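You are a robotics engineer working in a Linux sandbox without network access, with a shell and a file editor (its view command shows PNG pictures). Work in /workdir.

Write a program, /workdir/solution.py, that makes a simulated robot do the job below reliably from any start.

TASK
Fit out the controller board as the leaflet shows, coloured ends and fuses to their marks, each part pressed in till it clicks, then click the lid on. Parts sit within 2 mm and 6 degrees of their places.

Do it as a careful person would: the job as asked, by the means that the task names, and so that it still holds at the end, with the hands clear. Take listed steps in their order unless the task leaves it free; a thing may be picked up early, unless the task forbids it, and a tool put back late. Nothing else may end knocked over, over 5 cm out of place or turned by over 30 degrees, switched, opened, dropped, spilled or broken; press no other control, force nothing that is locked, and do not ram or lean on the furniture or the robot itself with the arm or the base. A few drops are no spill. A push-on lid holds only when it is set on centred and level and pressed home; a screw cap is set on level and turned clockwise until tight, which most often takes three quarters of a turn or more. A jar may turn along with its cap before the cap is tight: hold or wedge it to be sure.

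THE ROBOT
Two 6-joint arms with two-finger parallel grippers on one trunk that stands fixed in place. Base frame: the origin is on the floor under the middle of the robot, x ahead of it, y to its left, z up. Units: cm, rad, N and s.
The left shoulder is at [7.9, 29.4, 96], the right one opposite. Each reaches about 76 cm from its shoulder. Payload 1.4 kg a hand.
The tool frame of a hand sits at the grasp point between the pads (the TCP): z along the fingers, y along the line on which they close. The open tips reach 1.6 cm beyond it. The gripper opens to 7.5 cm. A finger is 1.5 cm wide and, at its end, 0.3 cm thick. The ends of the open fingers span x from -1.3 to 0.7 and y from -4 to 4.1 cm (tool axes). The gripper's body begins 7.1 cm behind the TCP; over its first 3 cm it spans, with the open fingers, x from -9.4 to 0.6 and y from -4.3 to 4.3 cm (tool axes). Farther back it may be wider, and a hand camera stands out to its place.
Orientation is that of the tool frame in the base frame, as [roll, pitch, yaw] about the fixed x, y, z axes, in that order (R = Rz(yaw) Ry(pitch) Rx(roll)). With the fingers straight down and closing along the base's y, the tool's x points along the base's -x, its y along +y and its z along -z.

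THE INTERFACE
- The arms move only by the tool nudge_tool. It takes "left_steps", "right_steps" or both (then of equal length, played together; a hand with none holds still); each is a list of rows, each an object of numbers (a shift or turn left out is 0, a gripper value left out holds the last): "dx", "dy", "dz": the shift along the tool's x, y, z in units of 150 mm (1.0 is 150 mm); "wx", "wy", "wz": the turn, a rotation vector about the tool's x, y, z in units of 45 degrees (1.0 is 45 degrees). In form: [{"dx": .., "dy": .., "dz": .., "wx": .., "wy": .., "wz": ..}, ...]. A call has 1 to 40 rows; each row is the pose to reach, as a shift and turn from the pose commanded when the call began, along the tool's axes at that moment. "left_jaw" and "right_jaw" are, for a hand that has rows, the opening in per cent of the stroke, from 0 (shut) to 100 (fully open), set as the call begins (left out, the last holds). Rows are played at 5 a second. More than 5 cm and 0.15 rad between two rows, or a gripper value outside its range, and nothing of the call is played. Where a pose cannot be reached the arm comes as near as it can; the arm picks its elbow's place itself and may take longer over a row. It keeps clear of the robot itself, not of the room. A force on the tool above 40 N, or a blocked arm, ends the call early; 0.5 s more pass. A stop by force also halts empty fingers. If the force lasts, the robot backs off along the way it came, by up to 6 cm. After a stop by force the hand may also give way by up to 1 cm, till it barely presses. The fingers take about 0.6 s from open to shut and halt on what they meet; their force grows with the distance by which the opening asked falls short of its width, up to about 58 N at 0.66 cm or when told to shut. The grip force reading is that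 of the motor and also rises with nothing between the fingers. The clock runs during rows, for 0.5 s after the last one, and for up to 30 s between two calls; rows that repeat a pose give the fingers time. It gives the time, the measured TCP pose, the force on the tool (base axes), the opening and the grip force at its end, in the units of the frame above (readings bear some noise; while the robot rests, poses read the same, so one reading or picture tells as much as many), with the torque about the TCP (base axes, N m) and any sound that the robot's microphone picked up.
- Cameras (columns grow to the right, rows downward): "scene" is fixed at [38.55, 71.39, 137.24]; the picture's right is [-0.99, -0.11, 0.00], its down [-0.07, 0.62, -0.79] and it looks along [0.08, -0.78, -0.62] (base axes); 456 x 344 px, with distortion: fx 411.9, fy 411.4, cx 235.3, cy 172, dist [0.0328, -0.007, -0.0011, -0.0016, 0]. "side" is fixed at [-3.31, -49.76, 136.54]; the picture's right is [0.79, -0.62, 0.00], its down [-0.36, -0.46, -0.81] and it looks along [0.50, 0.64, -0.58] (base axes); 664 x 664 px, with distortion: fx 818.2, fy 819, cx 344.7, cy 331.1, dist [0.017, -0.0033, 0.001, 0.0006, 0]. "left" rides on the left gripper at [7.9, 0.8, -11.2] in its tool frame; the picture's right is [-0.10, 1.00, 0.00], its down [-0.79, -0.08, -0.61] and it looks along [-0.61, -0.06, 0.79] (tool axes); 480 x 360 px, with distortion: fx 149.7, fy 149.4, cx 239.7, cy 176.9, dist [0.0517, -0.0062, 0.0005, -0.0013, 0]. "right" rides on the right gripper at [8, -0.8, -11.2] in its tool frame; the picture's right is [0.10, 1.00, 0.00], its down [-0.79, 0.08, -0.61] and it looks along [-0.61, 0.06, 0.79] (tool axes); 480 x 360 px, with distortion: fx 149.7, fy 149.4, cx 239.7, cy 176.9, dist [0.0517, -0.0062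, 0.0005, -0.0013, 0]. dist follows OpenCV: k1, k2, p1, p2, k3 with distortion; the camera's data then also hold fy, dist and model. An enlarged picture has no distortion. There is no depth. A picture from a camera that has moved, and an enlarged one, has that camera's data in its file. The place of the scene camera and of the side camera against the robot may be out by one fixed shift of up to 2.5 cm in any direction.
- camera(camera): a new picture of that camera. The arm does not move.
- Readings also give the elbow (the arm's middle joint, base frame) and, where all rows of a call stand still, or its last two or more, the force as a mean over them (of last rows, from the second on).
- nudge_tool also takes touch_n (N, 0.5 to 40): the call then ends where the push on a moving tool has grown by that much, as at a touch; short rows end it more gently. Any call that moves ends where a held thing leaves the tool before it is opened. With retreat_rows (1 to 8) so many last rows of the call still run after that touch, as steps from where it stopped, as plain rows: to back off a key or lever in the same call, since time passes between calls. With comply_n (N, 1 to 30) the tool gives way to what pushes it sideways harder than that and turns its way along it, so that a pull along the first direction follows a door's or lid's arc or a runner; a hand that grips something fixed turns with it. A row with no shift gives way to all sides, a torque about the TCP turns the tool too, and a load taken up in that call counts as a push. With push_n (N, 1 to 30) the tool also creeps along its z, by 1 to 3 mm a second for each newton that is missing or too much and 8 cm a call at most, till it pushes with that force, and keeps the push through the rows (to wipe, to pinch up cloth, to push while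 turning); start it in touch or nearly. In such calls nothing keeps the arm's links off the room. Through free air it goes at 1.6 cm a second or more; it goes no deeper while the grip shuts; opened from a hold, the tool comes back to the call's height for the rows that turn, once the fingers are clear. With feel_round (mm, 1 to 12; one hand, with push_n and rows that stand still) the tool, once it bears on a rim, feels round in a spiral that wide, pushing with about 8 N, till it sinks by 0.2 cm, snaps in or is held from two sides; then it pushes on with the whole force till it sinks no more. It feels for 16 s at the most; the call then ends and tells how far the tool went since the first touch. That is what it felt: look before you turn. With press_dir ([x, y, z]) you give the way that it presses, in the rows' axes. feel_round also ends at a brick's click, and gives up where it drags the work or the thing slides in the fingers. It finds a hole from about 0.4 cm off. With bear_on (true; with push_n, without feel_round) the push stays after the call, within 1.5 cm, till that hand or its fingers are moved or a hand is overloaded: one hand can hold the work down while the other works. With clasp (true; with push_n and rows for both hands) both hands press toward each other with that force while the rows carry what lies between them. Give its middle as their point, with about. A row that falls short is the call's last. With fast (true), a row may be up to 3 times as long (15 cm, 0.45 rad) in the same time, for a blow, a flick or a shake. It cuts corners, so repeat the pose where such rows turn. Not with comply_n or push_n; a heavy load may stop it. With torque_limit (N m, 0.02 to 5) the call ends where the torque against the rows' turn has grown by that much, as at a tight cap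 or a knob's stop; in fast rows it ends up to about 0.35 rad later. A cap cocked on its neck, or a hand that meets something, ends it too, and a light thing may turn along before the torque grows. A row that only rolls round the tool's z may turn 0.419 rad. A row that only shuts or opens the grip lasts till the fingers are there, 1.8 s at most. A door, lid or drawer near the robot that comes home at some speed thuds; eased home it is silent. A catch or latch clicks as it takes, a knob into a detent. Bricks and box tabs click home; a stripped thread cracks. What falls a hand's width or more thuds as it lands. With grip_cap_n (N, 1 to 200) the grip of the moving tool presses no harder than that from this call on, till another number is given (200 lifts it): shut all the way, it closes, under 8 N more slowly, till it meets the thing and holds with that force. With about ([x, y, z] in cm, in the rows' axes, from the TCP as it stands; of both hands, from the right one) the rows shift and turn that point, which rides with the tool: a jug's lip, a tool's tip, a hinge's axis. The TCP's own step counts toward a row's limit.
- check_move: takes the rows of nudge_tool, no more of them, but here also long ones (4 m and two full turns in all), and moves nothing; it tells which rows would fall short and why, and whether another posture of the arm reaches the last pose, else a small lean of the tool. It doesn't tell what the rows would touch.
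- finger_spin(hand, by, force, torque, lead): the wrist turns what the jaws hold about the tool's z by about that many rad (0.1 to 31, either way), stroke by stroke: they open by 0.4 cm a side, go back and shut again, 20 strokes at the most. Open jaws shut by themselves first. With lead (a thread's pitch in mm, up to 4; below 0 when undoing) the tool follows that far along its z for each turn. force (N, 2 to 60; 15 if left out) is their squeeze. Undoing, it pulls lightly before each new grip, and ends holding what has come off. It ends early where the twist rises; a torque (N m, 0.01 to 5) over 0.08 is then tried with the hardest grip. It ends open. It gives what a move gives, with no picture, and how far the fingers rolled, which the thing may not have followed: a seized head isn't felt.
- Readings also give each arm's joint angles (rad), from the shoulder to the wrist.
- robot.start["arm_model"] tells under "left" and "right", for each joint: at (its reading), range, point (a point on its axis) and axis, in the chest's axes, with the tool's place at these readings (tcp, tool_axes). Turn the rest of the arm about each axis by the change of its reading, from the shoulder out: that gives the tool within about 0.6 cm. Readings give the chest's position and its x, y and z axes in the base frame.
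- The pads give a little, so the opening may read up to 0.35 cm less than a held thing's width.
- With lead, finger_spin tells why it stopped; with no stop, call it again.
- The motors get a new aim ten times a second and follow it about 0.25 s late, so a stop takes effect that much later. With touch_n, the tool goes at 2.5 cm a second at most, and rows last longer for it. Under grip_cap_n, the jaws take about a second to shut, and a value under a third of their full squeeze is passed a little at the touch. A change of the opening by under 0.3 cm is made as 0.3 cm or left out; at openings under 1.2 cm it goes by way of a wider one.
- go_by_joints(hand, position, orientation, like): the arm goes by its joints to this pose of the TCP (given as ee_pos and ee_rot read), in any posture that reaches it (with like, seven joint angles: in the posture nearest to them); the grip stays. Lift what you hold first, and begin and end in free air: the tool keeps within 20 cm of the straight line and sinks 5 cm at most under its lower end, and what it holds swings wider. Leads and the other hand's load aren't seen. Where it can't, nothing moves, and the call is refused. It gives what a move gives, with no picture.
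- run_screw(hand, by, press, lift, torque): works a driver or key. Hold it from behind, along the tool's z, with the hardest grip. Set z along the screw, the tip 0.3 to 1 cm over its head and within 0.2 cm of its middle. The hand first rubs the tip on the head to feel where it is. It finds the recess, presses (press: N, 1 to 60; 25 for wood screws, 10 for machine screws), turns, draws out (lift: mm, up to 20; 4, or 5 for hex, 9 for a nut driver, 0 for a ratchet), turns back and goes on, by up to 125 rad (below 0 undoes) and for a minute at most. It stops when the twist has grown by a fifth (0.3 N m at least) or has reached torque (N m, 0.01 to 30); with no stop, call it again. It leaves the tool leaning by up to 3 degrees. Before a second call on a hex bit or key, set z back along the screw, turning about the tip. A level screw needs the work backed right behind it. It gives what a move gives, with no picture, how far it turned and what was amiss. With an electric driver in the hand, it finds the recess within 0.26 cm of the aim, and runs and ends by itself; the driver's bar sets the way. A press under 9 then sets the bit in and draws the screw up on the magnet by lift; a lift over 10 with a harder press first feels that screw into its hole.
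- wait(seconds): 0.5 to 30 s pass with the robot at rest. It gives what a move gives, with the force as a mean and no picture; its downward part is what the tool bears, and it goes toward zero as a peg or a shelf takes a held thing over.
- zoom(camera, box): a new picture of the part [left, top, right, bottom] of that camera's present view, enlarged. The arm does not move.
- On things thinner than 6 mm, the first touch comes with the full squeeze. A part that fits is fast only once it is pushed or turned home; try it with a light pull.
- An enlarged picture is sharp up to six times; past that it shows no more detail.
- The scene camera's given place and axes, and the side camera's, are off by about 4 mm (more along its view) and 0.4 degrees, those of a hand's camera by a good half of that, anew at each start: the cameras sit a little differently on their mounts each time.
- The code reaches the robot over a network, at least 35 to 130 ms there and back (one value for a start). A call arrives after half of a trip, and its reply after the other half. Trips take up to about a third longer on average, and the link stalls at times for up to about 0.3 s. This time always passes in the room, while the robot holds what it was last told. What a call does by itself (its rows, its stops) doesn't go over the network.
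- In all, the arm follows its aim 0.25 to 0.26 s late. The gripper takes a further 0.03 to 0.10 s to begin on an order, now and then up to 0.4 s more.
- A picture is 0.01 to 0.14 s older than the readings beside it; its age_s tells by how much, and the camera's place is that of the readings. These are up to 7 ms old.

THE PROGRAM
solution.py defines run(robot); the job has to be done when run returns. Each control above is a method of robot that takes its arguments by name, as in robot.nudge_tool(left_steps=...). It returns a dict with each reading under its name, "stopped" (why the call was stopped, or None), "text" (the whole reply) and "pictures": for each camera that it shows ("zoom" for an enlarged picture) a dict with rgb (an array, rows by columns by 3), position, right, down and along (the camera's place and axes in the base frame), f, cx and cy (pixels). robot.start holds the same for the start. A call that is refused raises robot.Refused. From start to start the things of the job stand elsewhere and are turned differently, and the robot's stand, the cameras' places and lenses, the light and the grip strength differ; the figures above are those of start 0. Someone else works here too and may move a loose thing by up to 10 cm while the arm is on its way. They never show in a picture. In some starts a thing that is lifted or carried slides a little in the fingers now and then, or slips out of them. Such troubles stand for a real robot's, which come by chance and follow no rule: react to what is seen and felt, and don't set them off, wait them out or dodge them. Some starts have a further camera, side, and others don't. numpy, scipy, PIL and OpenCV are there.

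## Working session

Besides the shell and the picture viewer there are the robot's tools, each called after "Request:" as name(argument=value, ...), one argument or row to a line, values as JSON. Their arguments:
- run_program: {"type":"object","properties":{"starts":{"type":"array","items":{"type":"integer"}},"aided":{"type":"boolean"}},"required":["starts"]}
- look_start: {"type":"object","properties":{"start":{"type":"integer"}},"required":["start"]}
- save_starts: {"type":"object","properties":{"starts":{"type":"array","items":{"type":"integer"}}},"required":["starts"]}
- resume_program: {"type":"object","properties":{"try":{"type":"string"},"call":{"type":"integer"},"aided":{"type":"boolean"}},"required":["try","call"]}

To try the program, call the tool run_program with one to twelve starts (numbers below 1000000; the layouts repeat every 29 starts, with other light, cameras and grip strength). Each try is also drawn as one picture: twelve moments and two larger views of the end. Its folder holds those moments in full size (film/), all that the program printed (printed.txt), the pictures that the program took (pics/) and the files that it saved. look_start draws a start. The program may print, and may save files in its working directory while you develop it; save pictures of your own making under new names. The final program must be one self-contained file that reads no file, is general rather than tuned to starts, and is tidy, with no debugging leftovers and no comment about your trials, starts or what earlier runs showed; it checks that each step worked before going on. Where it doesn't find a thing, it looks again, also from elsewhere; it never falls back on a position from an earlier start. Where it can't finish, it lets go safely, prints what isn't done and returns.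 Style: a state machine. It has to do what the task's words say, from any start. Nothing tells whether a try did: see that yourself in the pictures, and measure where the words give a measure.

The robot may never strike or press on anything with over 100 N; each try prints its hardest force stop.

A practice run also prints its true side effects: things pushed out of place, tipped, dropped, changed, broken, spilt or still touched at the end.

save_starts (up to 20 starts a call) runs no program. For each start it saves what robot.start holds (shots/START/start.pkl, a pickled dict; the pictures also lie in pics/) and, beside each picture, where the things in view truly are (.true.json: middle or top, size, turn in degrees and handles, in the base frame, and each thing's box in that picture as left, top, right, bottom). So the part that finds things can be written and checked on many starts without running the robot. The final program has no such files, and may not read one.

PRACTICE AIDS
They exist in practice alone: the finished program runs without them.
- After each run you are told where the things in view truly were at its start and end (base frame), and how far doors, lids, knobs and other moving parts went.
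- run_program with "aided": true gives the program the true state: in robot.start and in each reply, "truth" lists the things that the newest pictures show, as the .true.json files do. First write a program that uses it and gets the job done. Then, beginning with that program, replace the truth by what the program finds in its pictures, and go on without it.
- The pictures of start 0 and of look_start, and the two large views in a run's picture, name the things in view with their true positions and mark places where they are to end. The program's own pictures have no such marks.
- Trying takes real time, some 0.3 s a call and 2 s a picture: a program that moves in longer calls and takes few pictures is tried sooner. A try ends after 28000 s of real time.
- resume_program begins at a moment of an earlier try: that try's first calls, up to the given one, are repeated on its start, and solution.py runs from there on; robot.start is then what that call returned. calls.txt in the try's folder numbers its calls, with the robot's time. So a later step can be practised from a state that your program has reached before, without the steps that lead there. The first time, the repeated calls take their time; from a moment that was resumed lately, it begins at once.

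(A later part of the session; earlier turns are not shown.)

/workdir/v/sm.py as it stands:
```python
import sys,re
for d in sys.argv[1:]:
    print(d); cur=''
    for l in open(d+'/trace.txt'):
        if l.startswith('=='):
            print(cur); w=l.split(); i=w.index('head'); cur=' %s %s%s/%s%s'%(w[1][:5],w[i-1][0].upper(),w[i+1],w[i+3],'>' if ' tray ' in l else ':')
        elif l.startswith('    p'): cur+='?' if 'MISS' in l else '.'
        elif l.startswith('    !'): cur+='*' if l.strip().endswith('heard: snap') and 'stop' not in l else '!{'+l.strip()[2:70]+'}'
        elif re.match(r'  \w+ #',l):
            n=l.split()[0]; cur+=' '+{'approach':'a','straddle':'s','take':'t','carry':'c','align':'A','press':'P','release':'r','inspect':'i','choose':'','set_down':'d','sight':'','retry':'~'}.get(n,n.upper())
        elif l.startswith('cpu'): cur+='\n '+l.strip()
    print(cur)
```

Request:
run_program(
  starts=[171,154,183,186,199,200,206,193,185,179,197,194],
)

```text
start 171: the program ran to its end; ended at 1014 s after 583 calls; force stops 0; side effects: none; picture: runs/028_start171/film.png
truly, at the start (base frame, cm): controller board middle [41.6, 11.0, 75.0], turned -161.0 degrees; motor driver middle [51.5, -5.7, 75.6], turned -93.0 degrees; motor driver middle [51.3, -10.7, 75.6], turned -93.0 degrees; motor driver middle [51.0, -15.7, 75.6], turned -93.0 degrees; motor driver middle [46.7, -5.5, 75.6], turned -93.0 degrees; motor driver middle [46.5, -10.5, 75.6], turned -93.0 degrees; red blade fuse middle [32.5, -4.8, 75.4], turned -93.0 degrees; blue blade fuse middle [32.3, -9.8, 75.4], turned -93.0 degrees; terminal block middle [41.4, -5.2, 75.4], turned -93.0 degrees; terminal block middle [41.2, -10.2, 75.4], turned -93.0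 degrees; plug-in relay middle [45.5, -15.4, 75.8], turned -93.0 degrees; radio module middle [35.4, -14.9, 75.3], turned -93.0 degrees; fan lid middle [40.9, -26.2, 77.5], turned -3.0 degrees; antistatic tray middle [41.4, -17.9, 74.6], turned -93.0 degrees; folded teal t-shirt middle [39.1, -48.5, 77.1], turned -89.0 degrees; folded teal t-shirt middle [40.0, -49.2, 75.0], turned -91.0 degrees
truly, at the end (base frame, cm): controller board middle [41.6, 11.0, 75.0], turned -161.0 degrees; motor driver middle [39.8, 6.4, 76.4], turned -161.0 degrees; motor driver middle [42.9, 7.4, 76.4], turned -161.0 degrees; motor driver middle [36.8, 5.3, 76.4], turned -161.0 degrees; motor driver middle [45.9, 8.4, 76.4], turned -161.0 degrees; motor driver middle [48.9, 9.5, 76.4], turned -160.0 degrees; red blade fuse middle [47.7, 13.3, 76.1], turned 19.0 degrees; blue blade fuse middle [44.3, 12.1, 76.1], turned 19.0 degrees; terminal block middle [46.4, 16.9, 76.1], turned -161.0 degrees; terminal block middle [42.9, 15.8, 76.1], turned -161.0 degrees; plug-in relay middle [39.6, 12.6, 76.6], turned 19.0 degrees; radio module middle [35.2, 11.1, 76.1], turned -161.0 degrees; fan lid middle [41.6, 11.0, 78.0], turned 19.0 degrees; purple t-shirt middle [35.8, 35.9, 77.9], its own corners (two of the hem, then the upper outer ends) [[39.0, 40.0, 74.5], [36.5, 35.1, 74.5], [24.6, 34.8, 74.5], [31.9, 38.4, 74.5]], the middle of its top edge [33.4, 36.7, 81.3], 16% lying open; laundry basket middle [35.8, 37.0, 77.5], turned -90.0 degrees; folded teal t-shirt middle [39.1, -48.5, 77.1], turned -89.0 degrees
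All parts and the lid have clicked in.

start 154: the program ran to its end; ended at 929 s after 517 calls; force stops 0; side effects: none; picture: runs/028_start154/film.png
truly, at the start (base frame, cm): controller board middle [35.7, 17.0, 75.0], turned -175.0 degrees; motor driver middle [51.4, 1.8, 75.6], turned -85.0 degrees; motor driver middle [51.8, -3.2, 75.6], turned -85.0 degrees; motor driver middle [52.2, -8.2, 75.6], turned -85.0 degrees; motor driver middle [46.6, 1.4, 75.6], turned -85.0 degrees; motor driver middle [47.0, -3.6, 75.6], turned -85.0 degrees; red blade fuse middle [32.5, 0.2, 75.4], turned -85.0 degrees; blue blade fuse middle [32.9, -4.7, 75.4], turned -85.0 degrees; terminal block middle [41.3, 1.0, 75.4], turned -85.0 degrees; terminal block middle [41.7, -4.0, 75.4], turned -85.0 degrees; plug-in relay middle [46.7, -8.6, 75.8], turned -85.0 degrees; radio module middle [36.7, -9.4, 75.3], turned -85.0 degrees; fan lid middle [43.7, -19.9, 77.5], turned 5.0 degrees; folded teal t-shirt middle [39.1, -43.5, 77.1], turned -89.0 degrees; folded teal t-shirt middle [40.0, -44.2, 75.0], turned -91.0 degrees; purple t-shirt middle [35.8, 40.9, 77.9], its own corners (two of the hem, then the upper outer ends) [[39.0, 45.0, 74.5], [36.5, 40.1, 74.5], [24.6, 39.8, 74.5], [31.9, 43.4, 74.5]], the middle of its top edge [33.4, 41.7, 81.3], 16% lying open
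truly, at the end (base frame, cm): controller board middle [35.7, 17.0, 75.0], turned -175.0 degrees; motor driver middle [39.3, 13.5, 76.4], turned -174.0 degrees; motor driver middle [29.7, 12.6, 76.4], turned -174.0 degrees; motor driver middle [32.9, 12.9, 76.4], turned -174.0 degrees; motor driver middle [42.4, 13.8, 76.4], turned -175.0 degrees; motor driver middle [36.1, 13.2, 76.4], turned -174.0 degrees; red blade fuse middle [42.1, 17.8, 76.1], turned 5.0 degrees; blue blade fuse middle [38.5, 17.5, 76.1], turned 5.0 degrees; terminal block middle [41.7, 21.7, 76.1], turned -175.0 degrees; terminal block middle [38.1, 21.3, 76.1], turned -175.0 degrees; plug-in relay middle [34.1, 19.1, 76.6], turned 5.0 degrees; radio module middle [29.6, 18.5, 76.1], turned -175.0 degrees; fan lid middle [35.7, 17.0, 78.0], turned 5.0 degrees; purple t-shirt middle [35.8, 40.9, 77.9], its own corners (two of the hem, then the upper outer ends) [[39.0, 45.0, 74.5], [36.5, 40.1, 74.5], [24.6, 39.8, 74.5], [31.9, 43.4, 74.5]], the middle of its top edge [33.4, 41.7, 81.3], 16% lying open; laundry basket middle [35.8, 42.0, 77.5], turned -90.0 degrees; folded teal t-shirt middle [39.1, -43.5, 77.1], turned -89.0 degrees
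All parts and the lid have clicked in.

start 183: the program ran to its end; ended at 926 s after 523 calls; force stops 0; side effects: none; picture: runs/028_start183/film.png
truly, at the start (base frame, cm): controller board middle [35.7, 17.0, 75.0], turned -175.0 degrees; motor driver middle [51.4, 1.8, 75.6], turned -85.0 degrees; motor driver middle [51.8, -3.2, 75.6], turned -85.0 degrees; motor driver middle [52.2, -8.2, 75.6], turned -85.0 degrees; motor driver middle [46.6, 1.4, 75.6], turned -85.0 degrees; motor driver middle [47.0, -3.6, 75.6], turned -85.0 degrees; red blade fuse middle [32.5, 0.2, 75.4], turned -85.0 degrees; blue blade fuse middle [32.9, -4.7, 75.4], turned -85.0 degrees; terminal block middle [41.3, 1.0, 75.4], turned -85.0 degrees; terminal block middle [41.7, -4.0, 75.4], turned -85.0 degrees; plug-in relay middle [46.7, -8.6, 75.8], turned -85.0 degrees; radio module middle [36.7, -9.4, 75.3], turned -85.0 degrees; fan lid middle [43.7, -19.9, 77.5], turned 5.0 degrees; folded teal t-shirt middle [39.1, -43.5, 77.1], turned -89.0 degrees; folded teal t-shirt middle [40.0, -44.2, 75.0], turned -91.0 degrees; antistatic tray middle [43.0, -11.6, 74.6], turned -85.0 degrees
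truly, at the end (base frame, cm): controller board middle [35.7, 17.0, 75.0], turned -175.0 degrees; motor driver middle [39.2, 13.5, 76.4], turned -174.0 degrees; motor driver middle [29.7, 12.6, 76.4], turned -175.0 degrees; motor driver middle [32.8, 12.9, 76.4], turned -175.0 degrees; motor driver middle [42.4, 13.8, 76.4], turned -175.0 degrees; motor driver middle [36.0, 13.2, 76.4], turned -174.0 degrees; red blade fuse middle [42.1, 17.7, 76.1], turned 4.0 degrees; blue blade fuse middle [38.5, 17.4, 76.1], turned 5.0 degrees; terminal block middle [41.7, 21.6, 76.1], turned -175.0 degrees; terminal block middle [38.1, 21.3, 76.1], turned -175.0 degrees; plug-in relay middle [34.1, 19.0, 76.6], turned 5.0 degrees; radio module middle [29.5, 18.5, 76.2], turned -175.0 degrees; fan lid middle [35.7, 17.0, 78.0], turned 5.0 degrees; purple t-shirt middle [35.8, 40.9, 77.9], its own corners (two of the hem, then the upper outer ends) [[39.0, 45.0, 74.5], [36.5, 40.1, 74.5], [24.6, 39.8, 74.5], [31.9, 43.4, 74.5]], the middle of its top edge [33.4, 41.7, 81.3], 16% lying open; laundry basket middle [35.8, 42.0, 77.5], turned -90.0 degrees; folded teal t-shirt middle [39.1, -43.5, 77.1], turned -89.0 degrees
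All parts and the lid have clicked in.

start 186: the program ran to its end; ended at 807 s after 488 calls; force stops 0; side effects: none; picture: runs/028_start186/film.png
truly, at the start (base frame, cm): controller board middle [41.9, 15.5, 75.0], turned -92.0 degrees; motor driver middle [50.4, 0.2, 75.6], turned -89.0 degrees; motor driver middle [50.5, -4.8, 75.6], turned -89.0 degrees; motor driver middle [50.6, -9.8, 75.6], turned -89.0 degrees; motor driver middle [45.6, 0.1, 75.6], turned -89.0 degrees; motor driver middle [45.7, -4.9, 75.6], turned -89.0 degrees; red blade fuse middle [31.4, -0.1, 75.4], turned -89.0 degrees; blue blade fuse middle [31.5, -5.1, 75.4], turned -89.0 degrees; terminal block middle [40.3, 0.0, 75.4], turned -89.0 degrees; terminal block middle [40.4, -5.0, 75.4], turned -89.0 degrees; plug-in relay middle [45.1, -9.9, 75.8], turned -89.0 degrees; radio module middle [35.0, -10.1, 75.3], turned -89.0 degrees; fan lid middle [41.3, -20.9, 77.5], turned 1.0 degrees; antistatic tray middle [41.1, -12.6, 74.6], turned -89.0 degrees; folded teal t-shirt middle [39.1, -43.5, 77.1], turned -89.0 degrees; folded teal t-shirt middle [40.0, -44.2, 75.0], turned -91.0 degrees
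truly, at the end (base frame, cm): controller board middle [41.9, 15.5, 75.0], turned -92.0 degrees; motor driver middle [45.8, 18.6, 76.4], turned -91.0 degrees; motor driver middle [45.5, 9.0, 76.4], turned -92.0 degrees; motor driver middle [45.6, 12.2, 76.4], turned -91.0 degrees; motor driver middle [45.9, 21.8, 76.4], turned -92.0 degrees; motor driver middle [45.7, 15.4, 76.4], turned -91.0 degrees; red blade fuse middle [42.0, 21.9, 76.1], turned 88.0 degrees; blue blade fuse middle [41.8, 18.3, 76.1], turned -92.0 degrees; terminal block middle [37.9, 18.4, 76.1], turned -92.0 degrees; terminal block middle [38.1, 22.0, 76.1], turned -92.0 degrees; plug-in relay middle [39.7, 14.2, 76.6], turned -92.0 degrees; radio module middle [39.6, 9.6, 76.1], turned -92.0 degrees; fan lid middle [41.9, 15.5, 78.0], turned 88.0 degrees; purple t-shirt middle [35.8, 40.9, 77.9], its own corners (two of the hem, then the upper outer ends) [[39.0, 45.0, 74.5], [36.5, 40.1, 74.5], [24.6, 39.8, 74.5], [31.9, 43.4, 74.5]], the middle of its top edge [33.4, 41.7, 81.3], 16% lying open; laundry basket middle [35.8, 42.0, 77.5], turned -90.0 degrees; folded teal t-shirt middle [39.1, -43.5, 77.1], turned -89.0 degrees
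All parts and the lid have clicked in.

start 199: the program ran to its end; ended at 1192 s after 681 calls; force stops 0; side effects: none; picture: runs/028_start199/film.png
truly, at the start (base frame, cm): controller board middle [52.9, 11.6, 75.0], turned 16.0 degrees; motor driver middle [57.8, -6.4, 75.6], turned -90.0 degrees; motor driver middle [57.8, -11.4, 75.6], turned -90.0 degrees; motor driver middle [57.8, -16.4, 75.6], turned -90.0 degrees; motor driver middle [53.0, -6.4, 75.6], turned -90.0 degrees; motor driver middle [53.0, -11.4, 75.6], turned -90.0 degrees; red blade fuse middle [38.8, -6.3, 75.4], turned -90.0 degrees; blue blade fuse middle [38.8, -11.3, 75.4], turned -90.0 degrees; terminal block middle [47.7, -6.4, 75.4], turned -90.0 degrees; terminal block middle [47.7, -11.4, 75.4], turned -90.0 degrees; plug-in relay middle [52.3, -16.4, 75.8], turned -90.0 degrees; radio module middle [42.2, -16.4, 75.3], turned -90.0 degrees; fan lid middle [48.2, -27.4, 77.5], turned 0.0 degrees; antistatic tray middle [48.2, -19.1, 74.6], turned -90.0 degrees; folded teal t-shirt middle [49.1, -48.5, 77.1], turned -89.0 degrees; purple t-shirt middle [45.8, 35.9, 77.9], its own corners (two of the hem, then the upper outer ends) [[49.0, 40.0, 74.5], [46.5, 35.1, 74.5], [34.6, 34.8, 74.5], [41.9, 38.4, 74.5]], the middle of its top edge [43.4, 36.7, 81.3], 16% lying open
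truly, at the end (base frame, cm): controller board middle [52.8, 11.6, 75.0], turned 16.0 degrees; motor driver middle [48.6, 14.3, 76.4], turned 16.0 degrees; motor driver middle [45.6, 13.4, 76.4], turned 17.0 degrees; motor driver middle [51.7, 15.2, 76.4], turned 17.0 degrees; motor driver middle [54.8, 16.1, 76.4], turned 17.0 degrees; motor driver middle [57.8, 17.1, 76.4], turned 16.0 degrees; red blade fuse middle [46.6, 9.6, 76.1], turned 16.0 degrees; blue blade fuse middle [50.1, 10.6, 76.2], turned 17.0 degrees; terminal block middle [51.2, 6.9, 76.1], turned 17.0 degrees; terminal block middle [47.8, 5.9, 76.1], turned 16.0 degrees; plug-in relay middle [54.7, 9.9, 76.6], turned 16.0 degrees; radio module middle [59.1, 11.3, 76.1], turned 16.0 degrees; fan lid middle [52.8, 11.6, 78.0], turned 16.0 degrees; purple t-shirt middle [45.8, 35.9, 77.9], its own corners (two of the hem, then the upper outer ends) [[49.0, 40.0, 74.5], [46.5, 35.1, 74.5], [34.6, 34.8, 74.5], [41.9, 38.4, 74.5]], the middle of its top edge [43.4, 36.7, 81.3], 16% lying open; laundry basket middle [45.8, 37.0, 77.5], turned -90.0 degrees; folded teal t-shirt middle [49.1, -48.5, 77.1], turned -89.0 degrees
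All parts and the lid have clicked in.

start 200: the program ran to its end; ended at 883 s after 513 calls; force stops 0; side effects: none; picture: runs/028_start200/film.png
truly, at the start (base frame, cm): controller board middle [41.6, 11.0, 75.0], turned -161.0 degrees; motor driver middle [51.5, -5.7, 75.6], turned -93.0 degrees; motor driver middle [51.3, -10.7, 75.6], turned -93.0 degrees; motor driver middle [51.0, -15.7, 75.6], turned -93.0 degrees; motor driver middle [46.7, -5.5, 75.6], turned -93.0 degrees; motor driver middle [46.5, -10.5, 75.6], turned -93.0 degrees; red blade fuse middle [32.5, -4.8, 75.4], turned -93.0 degrees; blue blade fuse middle [32.3, -9.8, 75.4], turned -93.0 degrees; terminal block middle [41.4, -5.2, 75.4], turned -93.0 degrees; terminal block middle [41.2, -10.2, 75.4], turned -93.0 degrees; plug-in relay middle [45.5, -15.4, 75.8], turned -93.0 degrees; radio module middle [35.4, -14.9, 75.3], turned -93.0 degrees; fan lid middle [40.9, -26.2, 77.5], turned -3.0 degrees; antistatic tray middle [41.4, -17.9, 74.6], turned -93.0 degrees; purple t-shirt middle [35.8, 35.9, 77.9], its own corners (two of the hem, then the upper outer ends) [[39.0, 40.0, 74.5], [36.5, 35.1, 74.5], [24.6, 34.8, 74.5], [31.9, 38.4, 74.5]], the middle of its top edge [33.4, 36.7, 81.3], 16% lying open; folded teal t-shirt middle [39.1, -48.5, 77.1], turned -89.0 degrees
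truly, at the end (base frame, cm): controller board middle [41.6, 11.0, 75.0], turned -161.0 degrees; motor driver middle [39.8, 6.4, 76.4], turned -161.0 degrees; motor driver middle [42.8, 7.4, 76.4], turned -161.0 degrees; motor driver middle [36.8, 5.3, 76.4], turned -161.0 degrees; motor driver middle [45.9, 8.5, 76.4], turned -160.0 degrees; motor driver middle [48.9, 9.5, 76.4], turned -160.0 degrees; red blade fuse middle [47.6, 13.3, 76.1], turned 19.0 degrees; blue blade fuse middle [44.1, 12.1, 76.1], turned 19.0 degrees; terminal block middle [46.3, 17.0, 76.1], turned -161.0 degrees; terminal block middle [42.9, 15.8, 76.1], turned -161.0 degrees; plug-in relay middle [39.5, 12.6, 76.6], turned 19.0 degrees; radio module middle [35.2, 11.1, 76.1], turned -161.0 degrees; fan lid middle [41.6, 11.0, 78.0], turned 19.0 degrees; purple t-shirt middle [35.8, 35.9, 77.9], its own corners (two of the hem, then the upper outer ends) [[39.0, 40.0, 74.5], [36.5, 35.1, 74.5], [24.6, 34.8, 74.5], [31.9, 38.4, 74.5]], the middle of its top edge [33.4, 36.7, 81.3], 16% lying open; laundry basket middle [35.8, 37.0, 77.5], turned -90.0 degrees; folded teal t-shirt middle [39.1, -48.5, 77.1], turned -89.0 degrees
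All parts and the lid have clicked in.

start 206: the program ran to its end; ended at 1056 s after 604 calls; force stops 0; side effects: none; picture: runs/028_start206/film.png
truly, at the start (base frame, cm): controller board middle [45.7, 10.8, 75.0], turned -87.0 degrees; motor driver middle [52.8, -4.7, 75.6], turned -88.0 degrees; motor driver middle [53.0, -9.7, 75.6], turned -88.0 degrees; motor driver middle [53.2, -14.7, 75.6], turned -88.0 degrees; motor driver middle [48.0, -4.9, 75.6], turned -88.0 degrees; motor driver middle [48.2, -9.9, 75.6], turned -88.0 degrees; red blade fuse middle [33.8, -5.5, 75.4], turned -88.0 degrees; blue blade fuse middle [34.0, -10.5, 75.4], turned -88.0 degrees; terminal block middle [42.7, -5.1, 75.4], turned -88.0 degrees; terminal block middle [42.9, -10.1, 75.4], turned -88.0 degrees; plug-in relay middle [47.7, -14.9, 75.8], turned -88.0 degrees; radio module middle [37.6, -15.3, 75.3], turned -88.0 degrees; fan lid middle [44.2, -26.0, 77.5], turned 2.0 degrees; antistatic tray middle [43.8, -17.8, 74.6], turned -88.0 degrees; folded teal t-shirt middle [39.1, -48.5, 77.1], turned -89.0 degrees; folded teal t-shirt middle [40.0, -49.2, 75.0], turned -91.0 degrees
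truly, at the end (base frame, cm): controller board middle [45.6, 10.8, 75.0], turned -87.0 degrees; motor driver middle [49.1, 17.4, 76.4], turned -86.0 degrees; motor driver middle [49.3, 14.2, 76.4], turned -86.0 degrees; motor driver middle [49.4, 11.0, 76.4], turned -86.0 degrees; motor driver middle [49.8, 4.7, 76.4], turned -87.0 degrees; motor driver middle [49.6, 7.8, 76.4], turned -86.0 degrees; red blade fuse middle [45.1, 17.3, 76.1], turned -87.0 degrees; blue blade fuse middle [45.3, 13.7, 76.1], turned -87.0 degrees; terminal block middle [41.4, 13.4, 76.1], turned -87.0 degrees; terminal block middle [41.2, 17.0, 76.1], turned -87.0 degrees; plug-in relay middle [43.5, 9.3, 76.6], turned -87.0 degrees; radio module middle [43.8, 4.7, 76.1], turned -87.0 degrees; fan lid middle [45.6, 10.8, 78.0], turned -87.0 degrees; purple t-shirt middle [35.8, 35.9, 77.9], its own corners (two of the hem, then the upper outer ends) [[39.0, 40.0, 74.5], [36.5, 35.1, 74.5], [24.6, 34.8, 74.5], [31.9, 38.4, 74.5]], the middle of its top edge [33.4, 36.7, 81.3], 16% lying open; laundry basket middle [35.8, 37.0, 77.5], turned -90.0 degrees; folded teal t-shirt middle [39.1, -48.5, 77.1], turned -89.0 degrees
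All parts and the lid have clicked in.

start 193: the program ran to its end; ended at 964 s after 566 calls; force stops 0; side effects: none; picture: runs/028_start193/film.png
truly, at the start (base frame, cm): controller board middle [50.5, 19.9, 75.0], turned -26.0 degrees; motor driver middle [56.3, 3.5, 75.6], turned -90.0 degrees; motor driver middle [56.3, -1.5, 75.6], turned -90.0 degrees; motor driver middle [56.3, -6.5, 75.6], turned -90.0 degrees; motor driver middle [51.5, 3.5, 75.6], turned -90.0 degrees; motor driver middle [51.5, -1.5, 75.6], turned -90.0 degrees; red blade fuse middle [37.3, 3.5, 75.4], turned -90.0 degrees; blue blade fuse middle [37.3, -1.5, 75.4], turned -90.0 degrees; terminal block middle [46.2, 3.5, 75.4], turned -90.0 degrees; terminal block middle [46.2, -1.5, 75.4], turned -90.0 degrees; plug-in relay middle [50.8, -6.5, 75.8], turned -90.0 degrees; radio module middle [40.7, -6.5, 75.3], turned -90.0 degrees; fan lid middle [46.8, -17.5, 77.5], turned 0.0 degrees; folded teal t-shirt middle [44.1, -38.5, 77.1], turned -89.0 degrees; folded teal t-shirt middle [45.0, -39.2, 75.0], turned -91.0 degrees; antistatic tray middle [46.8, -9.2, 74.6], turned -90.0 degrees
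truly, at the end (base frame, cm): controller board middle [50.5, 19.9, 75.0], turned -26.0 degrees; motor driver middle [52.1, 23.3, 76.4], turned -26.0 degrees; motor driver middle [46.4, 26.1, 76.4], turned -26.0 degrees; motor driver middle [49.3, 24.7, 76.4], turned -26.0 degrees; motor driver middle [57.9, 20.5, 76.4], turned -26.0 degrees; motor driver middle [55.0, 21.9, 76.4], turned -25.0 degrees; red blade fuse middle [44.6, 22.5, 76.1], turned -26.0 degrees; blue blade fuse middle [47.9, 20.9, 76.1], turned -26.0 degrees; terminal block middle [46.2, 17.5, 76.1], turned -26.0 degrees; terminal block middle [42.9, 19.0, 76.1], turned -25.0 degrees; plug-in relay middle [50.8, 17.4, 76.6], turned -26.0 degrees; radio module middle [54.9, 15.4, 76.1], turned -26.0 degrees; fan lid middle [50.5, 19.9, 78.0], turned -26.0 degrees; purple t-shirt middle [40.8, 45.9, 77.9], its own corners (two of the hem, then the upper outer ends) [[44.0, 50.0, 74.5], [41.5, 45.1, 74.5], [29.6, 44.8, 74.5], [36.9, 48.4, 74.5]], the middle of its top edge [38.4, 46.7, 81.3], 16% lying open; folded teal t-shirt middle [44.1, -38.5, 77.1], turned -89.0 degrees; laundry basket middle [40.8, 47.0, 77.5], turned -90.0 degrees
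All parts and the lid have clicked in.

start 185: the program ran to its end; ended at 1375 s after 922 calls; force stops 0; side effects: none; picture: runs/028_start185/film.png
truly, at the start (base frame, cm): controller board middle [49.4, 11.9, 75.0], turned -174.0 degrees; motor driver middle [56.3, -6.5, 75.6], turned -90.0 degrees; motor driver middle [56.3, -11.5, 75.6], turned -90.0 degrees; motor driver middle [56.3, -16.5, 75.6], turned -90.0 degrees; motor driver middle [51.5, -6.5, 75.6], turned -90.0 degrees; motor driver middle [51.5, -11.5, 75.6], turned -90.0 degrees; red blade fuse middle [37.3, -6.5, 75.4], turned -90.0 degrees; blue blade fuse middle [37.3, -11.5, 75.4], turned -90.0 degrees; terminal block middle [46.2, -6.5, 75.4], turned -90.0 degrees; terminal block middle [46.2, -11.5, 75.4], turned -90.0 degrees; plug-in relay middle [50.8, -16.5, 75.8], turned -90.0 degrees; radio module middle [40.7, -16.5, 75.3], turned -90.0 degrees; fan lid middle [46.8, -27.5, 77.5], turned 0.0 degrees; folded teal t-shirt middle [44.1, -48.5, 77.1], turned -89.0 degrees; purple t-shirt middle [40.8, 35.9, 77.9], its own corners (two of the hem, then the upper outer ends) [[44.0, 40.0, 74.5], [41.5, 35.1, 74.5], [29.6, 34.8, 74.5], [36.9, 38.4, 74.5]], the middle of its top edge [38.4, 36.7, 81.3], 16% lying open; folded teal t-shirt middle [45.0, -49.2, 75.0], turned -91.0 degrees
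truly, at the end (base frame, cm): controller board middle [49.3, 11.9, 75.0], turned -174.0 degrees; motor driver middle [43.3, 7.5, 76.4], turned -174.0 degrees; motor driver middle [46.5, 7.8, 76.4], turned -174.0 degrees; motor driver middle [49.7, 8.1, 76.4], turned -174.0 degrees; motor driver middle [52.9, 8.4, 76.4], turned -174.0 degrees; motor driver middle [56.1, 8.7, 76.4], turned -174.0 degrees; red blade fuse middle [55.7, 12.7, 76.1], turned 6.0 degrees; blue blade fuse middle [52.1, 12.3, 76.1], turned 6.0 degrees; terminal block middle [55.3, 16.6, 76.1], turned -174.0 degrees; terminal block middle [51.7, 16.2, 76.1], turned -174.0 degrees; plug-in relay middle [47.7, 13.9, 76.6], turned 5.0 degrees; radio module middle [39.3, -12.4, 75.3], turned 40.0 degrees; fan lid middle [46.8, -27.5, 77.5], turned 0.0 degrees; purple t-shirt middle [40.8, 35.9, 77.9], its own corners (two of the hem, then the upper outer ends) [[44.0, 40.0, 74.5], [41.5, 35.1, 74.5], [29.6, 34.8, 74.5], [36.9, 38.4, 74.5]], the middle of its top edge [38.4, 36.7, 81.3], 16% lying open; laundry basket middle [40.8, 37.0, 77.5], turned -90.0 degrees; folded teal t-shirt middle [44.1, -48.5, 77.1], turned -89.0 degrees
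Stopped: no radio module can be found and brought to its place.
Not fitted: radio module, lid

start 179: the program ran to its end; ended at 1311 s after 727 calls; force stops 0; side effects: none; picture: runs/028_start179/film.png
truly, at the start (base frame, cm): controller board middle [56.0, 10.5, 75.0], turned 168.0 degrees; motor driver middle [60.4, -5.3, 75.6], turned -93.0 degrees; motor driver middle [60.1, -10.3, 75.6], turned -93.0 degrees; motor driver middle [59.8, -15.3, 75.6], turned -93.0 degrees; motor driver middle [55.6, -5.0, 75.6], turned -93.0 degrees; motor driver middle [55.3, -10.0, 75.6], turned -93.0 degrees; red blade fuse middle [41.4, -4.2, 75.4], turned -93.0 degrees; blue blade fuse middle [41.1, -9.2, 75.4], turned -93.0 degrees; terminal block middle [50.3, -4.7, 75.4], turned -93.0 degrees; terminal block middle [50.0, -9.7, 75.4], turned -93.0 degrees; plug-in relay middle [54.3, -14.9, 75.8], turned -93.0 degrees; radio module middle [44.2, -14.4, 75.3], turned -93.0 degrees; fan lid middle [49.7, -25.7, 77.5], turned -3.0 degrees; antistatic tray middle [50.2, -17.4, 74.6], turned -93.0 degrees; purple t-shirt middle [45.8, 35.9, 77.9], its own corners (two of the hem, then the upper outer ends) [[49.0, 40.0, 74.5], [46.5, 35.1, 74.5], [34.6, 34.8, 74.5], [41.9, 38.4, 74.5]], the middle of its top edge [43.4, 36.7, 81.3], 16% lying open; laundry basket middle [45.8, 37.0, 77.5], turned -90.0 degrees
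truly, at the end (base frame, cm): controller board middle [55.8, 10.6, 75.0], turned 168.0 degrees; motor driver middle [48.8, 8.2, 76.4], turned 169.0 degrees; motor driver middle [51.9, 7.6, 76.4], turned 169.0 degrees; motor driver middle [58.2, 6.2, 76.4], turned 168.0 degrees; motor driver middle [55.0, 6.9, 76.4], turned 168.0 degrees; motor driver middle [61.3, 5.6, 76.4], turned 168.0 degrees; red blade fuse middle [62.1, 9.5, 76.1], turned -11.0 degrees; blue blade fuse middle [58.6, 10.2, 76.1], turned -11.0 degrees; terminal block middle [59.4, 14.1, 76.1], turned 168.0 degrees; terminal block middle [62.9, 13.3, 76.1], turned 169.0 degrees; plug-in relay middle [54.9, 13.1, 76.6], turned -12.0 degrees; radio module middle [50.4, 13.9, 76.1], turned 168.0 degrees; fan lid middle [55.8, 10.6, 78.0], turned 168.0 degrees; purple t-shirt middle [45.8, 35.9, 77.9], its own corners (two of the hem, then the upper outer ends) [[49.0, 40.0, 74.5], [46.5, 35.1, 74.5], [34.6, 34.8, 74.5], [41.9, 38.4, 74.5]], the middle of its top edge [43.4, 36.7, 81.3], 16% lying open; laundry basket middle [45.8, 37.0, 77.5], turned -90.0 degrees; folded teal t-shirt middle [49.1, -48.5, 77.1], turned -89.0 degrees
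All parts and the lid have clicked in.

start 197: the program ran to its end; ended at 1064 s after 638 calls; force stops 0; side effects: none; picture: runs/028_start197/film.png
truly, at the start (base frame, cm): controller board middle [44.8, 20.8, 75.0], turned 97.0 degrees; motor driver middle [55.3, 4.9, 75.6], turned -88.0 degrees; motor driver middle [55.5, -0.1, 75.6], turned -88.0 degrees; motor driver middle [55.7, -5.1, 75.6], turned -88.0 degrees; motor driver middle [50.6, 4.7, 75.6], turned -88.0 degrees; motor driver middle [50.7, -0.3, 75.6], turned -88.0 degrees; red blade fuse middle [36.4, 4.2, 75.4], turned -88.0 degrees; blue blade fuse middle [36.5, -0.8, 75.4], turned -88.0 degrees; terminal block middle [45.3, 4.5, 75.4], turned -88.0 degrees; terminal block middle [45.4, -0.5, 75.4], turned -88.0 degrees; plug-in relay middle [50.2, -5.3, 75.8], turned -88.0 degrees; radio module middle [40.1, -5.7, 75.3], turned -88.0 degrees; fan lid middle [46.6, -16.4, 77.5], turned 2.0 degrees; antistatic tray middle [46.3, -8.1, 74.6], turned -88.0 degrees; folded teal t-shirt middle [44.1, -38.5, 77.1], turned -89.0 degrees; purple t-shirt middle [40.8, 45.9, 77.9], its own corners (two of the hem, then the upper outer ends) [[44.0, 50.0, 74.5], [41.5, 45.1, 74.5], [29.6, 44.8, 74.5], [36.9, 48.4, 74.5]], the middle of its top edge [38.4, 46.7, 81.3], 16% lying open
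truly, at the end (base frame, cm): controller board middle [44.8, 20.9, 75.0], turned 97.0 degrees; motor driver middle [41.0, 20.4, 76.4], turned 97.0 degrees; motor driver middle [40.3, 26.8, 76.4], turned 97.0 degrees; motor driver middle [40.6, 23.6, 76.4], turned 97.0 degrees; motor driver middle [41.7, 14.1, 76.4], turned 97.0 degrees; motor driver middle [41.4, 17.3, 76.4], turned 97.0 degrees; red blade fuse middle [45.7, 14.5, 76.1], turned -83.0 degrees; blue blade fuse middle [45.3, 18.1, 76.1], turned -83.0 degrees; terminal block middle [49.2, 18.6, 76.1], turned 97.0 degrees; terminal block middle [49.6, 15.0, 76.1], turned 96.0 degrees; plug-in relay middle [46.8, 22.5, 76.6], turned -84.0 degrees; radio module middle [46.2, 27.1, 76.1], turned 97.0 degrees; fan lid middle [44.8, 20.9, 78.0], turned 97.0 degrees; purple t-shirt middle [40.8, 45.9, 77.9], its own corners (two of the hem, then the upper outer ends) [[44.0, 50.0, 74.5], [41.5, 45.1, 74.5], [29.6, 44.8, 74.5], [36.9, 48.4, 74.5]], the middle of its top edge [38.4, 46.7, 81.3], 16% lying open; folded teal t-shirt middle [44.1, -38.5, 77.1], turned -89.0 degrees; laundry basket middle [40.8, 47.0, 77.5], turned -90.0 degrees
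All parts and the lid have clicked in.

start 194: the program ran to its end; ended at 1136 s after 647 calls; force stops 0; side effects: none; picture: runs/028_start194/film.png
truly, at the start (base frame, cm): controller board middle [55.5, 17.1, 75.0], turned -175.0 degrees; motor driver middle [56.8, 2.6, 75.6], turned -91.0 degrees; motor driver middle [56.7, -2.4, 75.6], turned -91.0 degrees; motor driver middle [56.6, -7.4, 75.6], turned -91.0 degrees; motor driver middle [52.0, 2.8, 75.6], turned -91.0 degrees; motor driver middle [51.9, -2.2, 75.6], turned -91.0 degrees; red blade fuse middle [37.8, 3.1, 75.4], turned -91.0 degrees; blue blade fuse middle [37.7, -1.9, 75.4], turned -91.0 degrees; terminal block middle [46.7, 2.9, 75.4], turned -91.0 degrees; terminal block middle [46.6, -2.1, 75.4], turned -91.0 degrees; plug-in relay middle [51.1, -7.2, 75.8], turned -91.0 degrees; radio module middle [41.0, -7.0, 75.3], turned -91.0 degrees; fan lid middle [46.8, -18.1, 77.5], turned -1.0 degrees; purple t-shirt middle [45.8, 40.9, 77.9], its own corners (two of the hem, then the upper outer ends) [[49.0, 45.0, 74.5], [46.5, 40.1, 74.5], [34.6, 39.8, 74.5], [41.9, 43.4, 74.5]], the middle of its top edge [43.4, 41.7, 81.3], 16% lying open; antistatic tray middle [47.0, -9.8, 74.6], turned -91.0 degrees; laundry basket middle [45.8, 42.0, 77.5], turned -90.0 degrees
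truly, at the end (base frame, cm): controller board middle [55.4, 17.1, 75.0], turned -176.0 degrees; motor driver middle [55.7, 13.3, 76.4], turned -175.0 degrees; motor driver middle [49.3, 12.8, 76.4], turned -176.0 degrees; motor driver middle [52.5, 13.1, 76.4], turned -176.0 degrees; motor driver middle [62.1, 13.8, 76.4], turned -175.0 degrees; motor driver middle [58.9, 13.5, 76.4], turned -176.0 degrees; red blade fuse middle [61.8, 17.8, 76.1], turned 6.0 degrees; blue blade fuse middle [58.2, 17.5, 76.1], turned 5.0 degrees; terminal block middle [61.5, 21.7, 76.1], turned -175.0 degrees; terminal block middle [57.9, 21.4, 76.1], turned -176.0 degrees; plug-in relay middle [53.8, 19.2, 76.6], turned 4.0 degrees; radio module middle [49.2, 18.8, 76.1], turned -176.0 degrees; fan lid middle [55.4, 17.1, 78.0], turned 5.0 degrees; purple t-shirt middle [45.8, 40.9, 77.9], its own corners (two of the hem, then the upper outer ends) [[49.0, 45.0, 74.5], [46.5, 40.1, 74.5], [34.6, 39.8, 74.5], [41.9, 43.4, 74.5]], the middle of its top edge [43.4, 41.7, 81.3], 16% lying open; laundry basket middle [45.8, 42.0, 77.5], turned -90.0 degrees; folded teal t-shirt middle [49.1, -43.5, 77.1], turned -89.0 degrees
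All parts and the lid have clicked in.
```

```bash
cd /workdir && python3 v/sm.py runs/028_start185 | tail -60; ls runs | tail -15; wc -l src/*
```

```text
runs/028_start185
 CALIBRATE.. SURVEY............ SEARCH........... 
 motor R90/15> a. s... t. c d. r i. 
 motor L180/25: a. s..... t. c . A... P....*. r i. 
 motor R90/20> a. s... t. c d. r i. 
 motor L90/25: a. s..... t. c . A.... P....*. r i. 
 motor R90/20> a. s... t. c d. r i. 
 motor L90/20: a. s... t. c . A.. P....*. r i. 
 motor R90/25> a. s... t. c d. r i. 
 motor L90/20: a. s... t. c . A.... P.... ~. . A...... P....*. r i. 
 motor R90/30> a. s... t. c d. r i. 
 motor L90/20: a. s... t. c . A.. P....*. r i. 
 red L180/20: a. s... t. c . A.... P....*. r i. 
 blue L180/20: a. s... t. c . A... P....*. r i. 
 termi R180/10> a. s... t. c d. r i. 
 termi L180/20: a. s... t. c . A.... P....*. r i. 
 termi R180/10> a. s... t. c d. r i. 
 termi L180/20: a. s... t. c . A... P....*. r i. 
 relay R-90/10> a. s... t? c d? r i. 
 relay L180/20: a. s... t. c . A.. P... ~. . A...... P.......*. r i. 
 radio R90/10> a. s... t. c d. r i?? LOSE FORGET SEARCH????????????  SURVEY...... SEARCH????????????????????  PUT_BACK  FINISH
 cpu 170.143130556 pics 520
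027_start171
027_start174
027_start177
028_start154
028_start171
028_start179
028_start183
028_start185
028_start186
028_start193
028_start194
028_start197
028_start199
028_start200
028_start206
   99 src/a_geom.py
   75 src/b_shapes0.py
   93 src/b_shapes1.py
  223 src/c_vision.py
   78 src/c_wseek.py
  106 src/d_kin.py
  103 src/e_belief.py
  237 src/f_arm.py
  210 src/g_plan.py
  107 src/h_scene.py
  474 src/i_job.py
 1805 total
```

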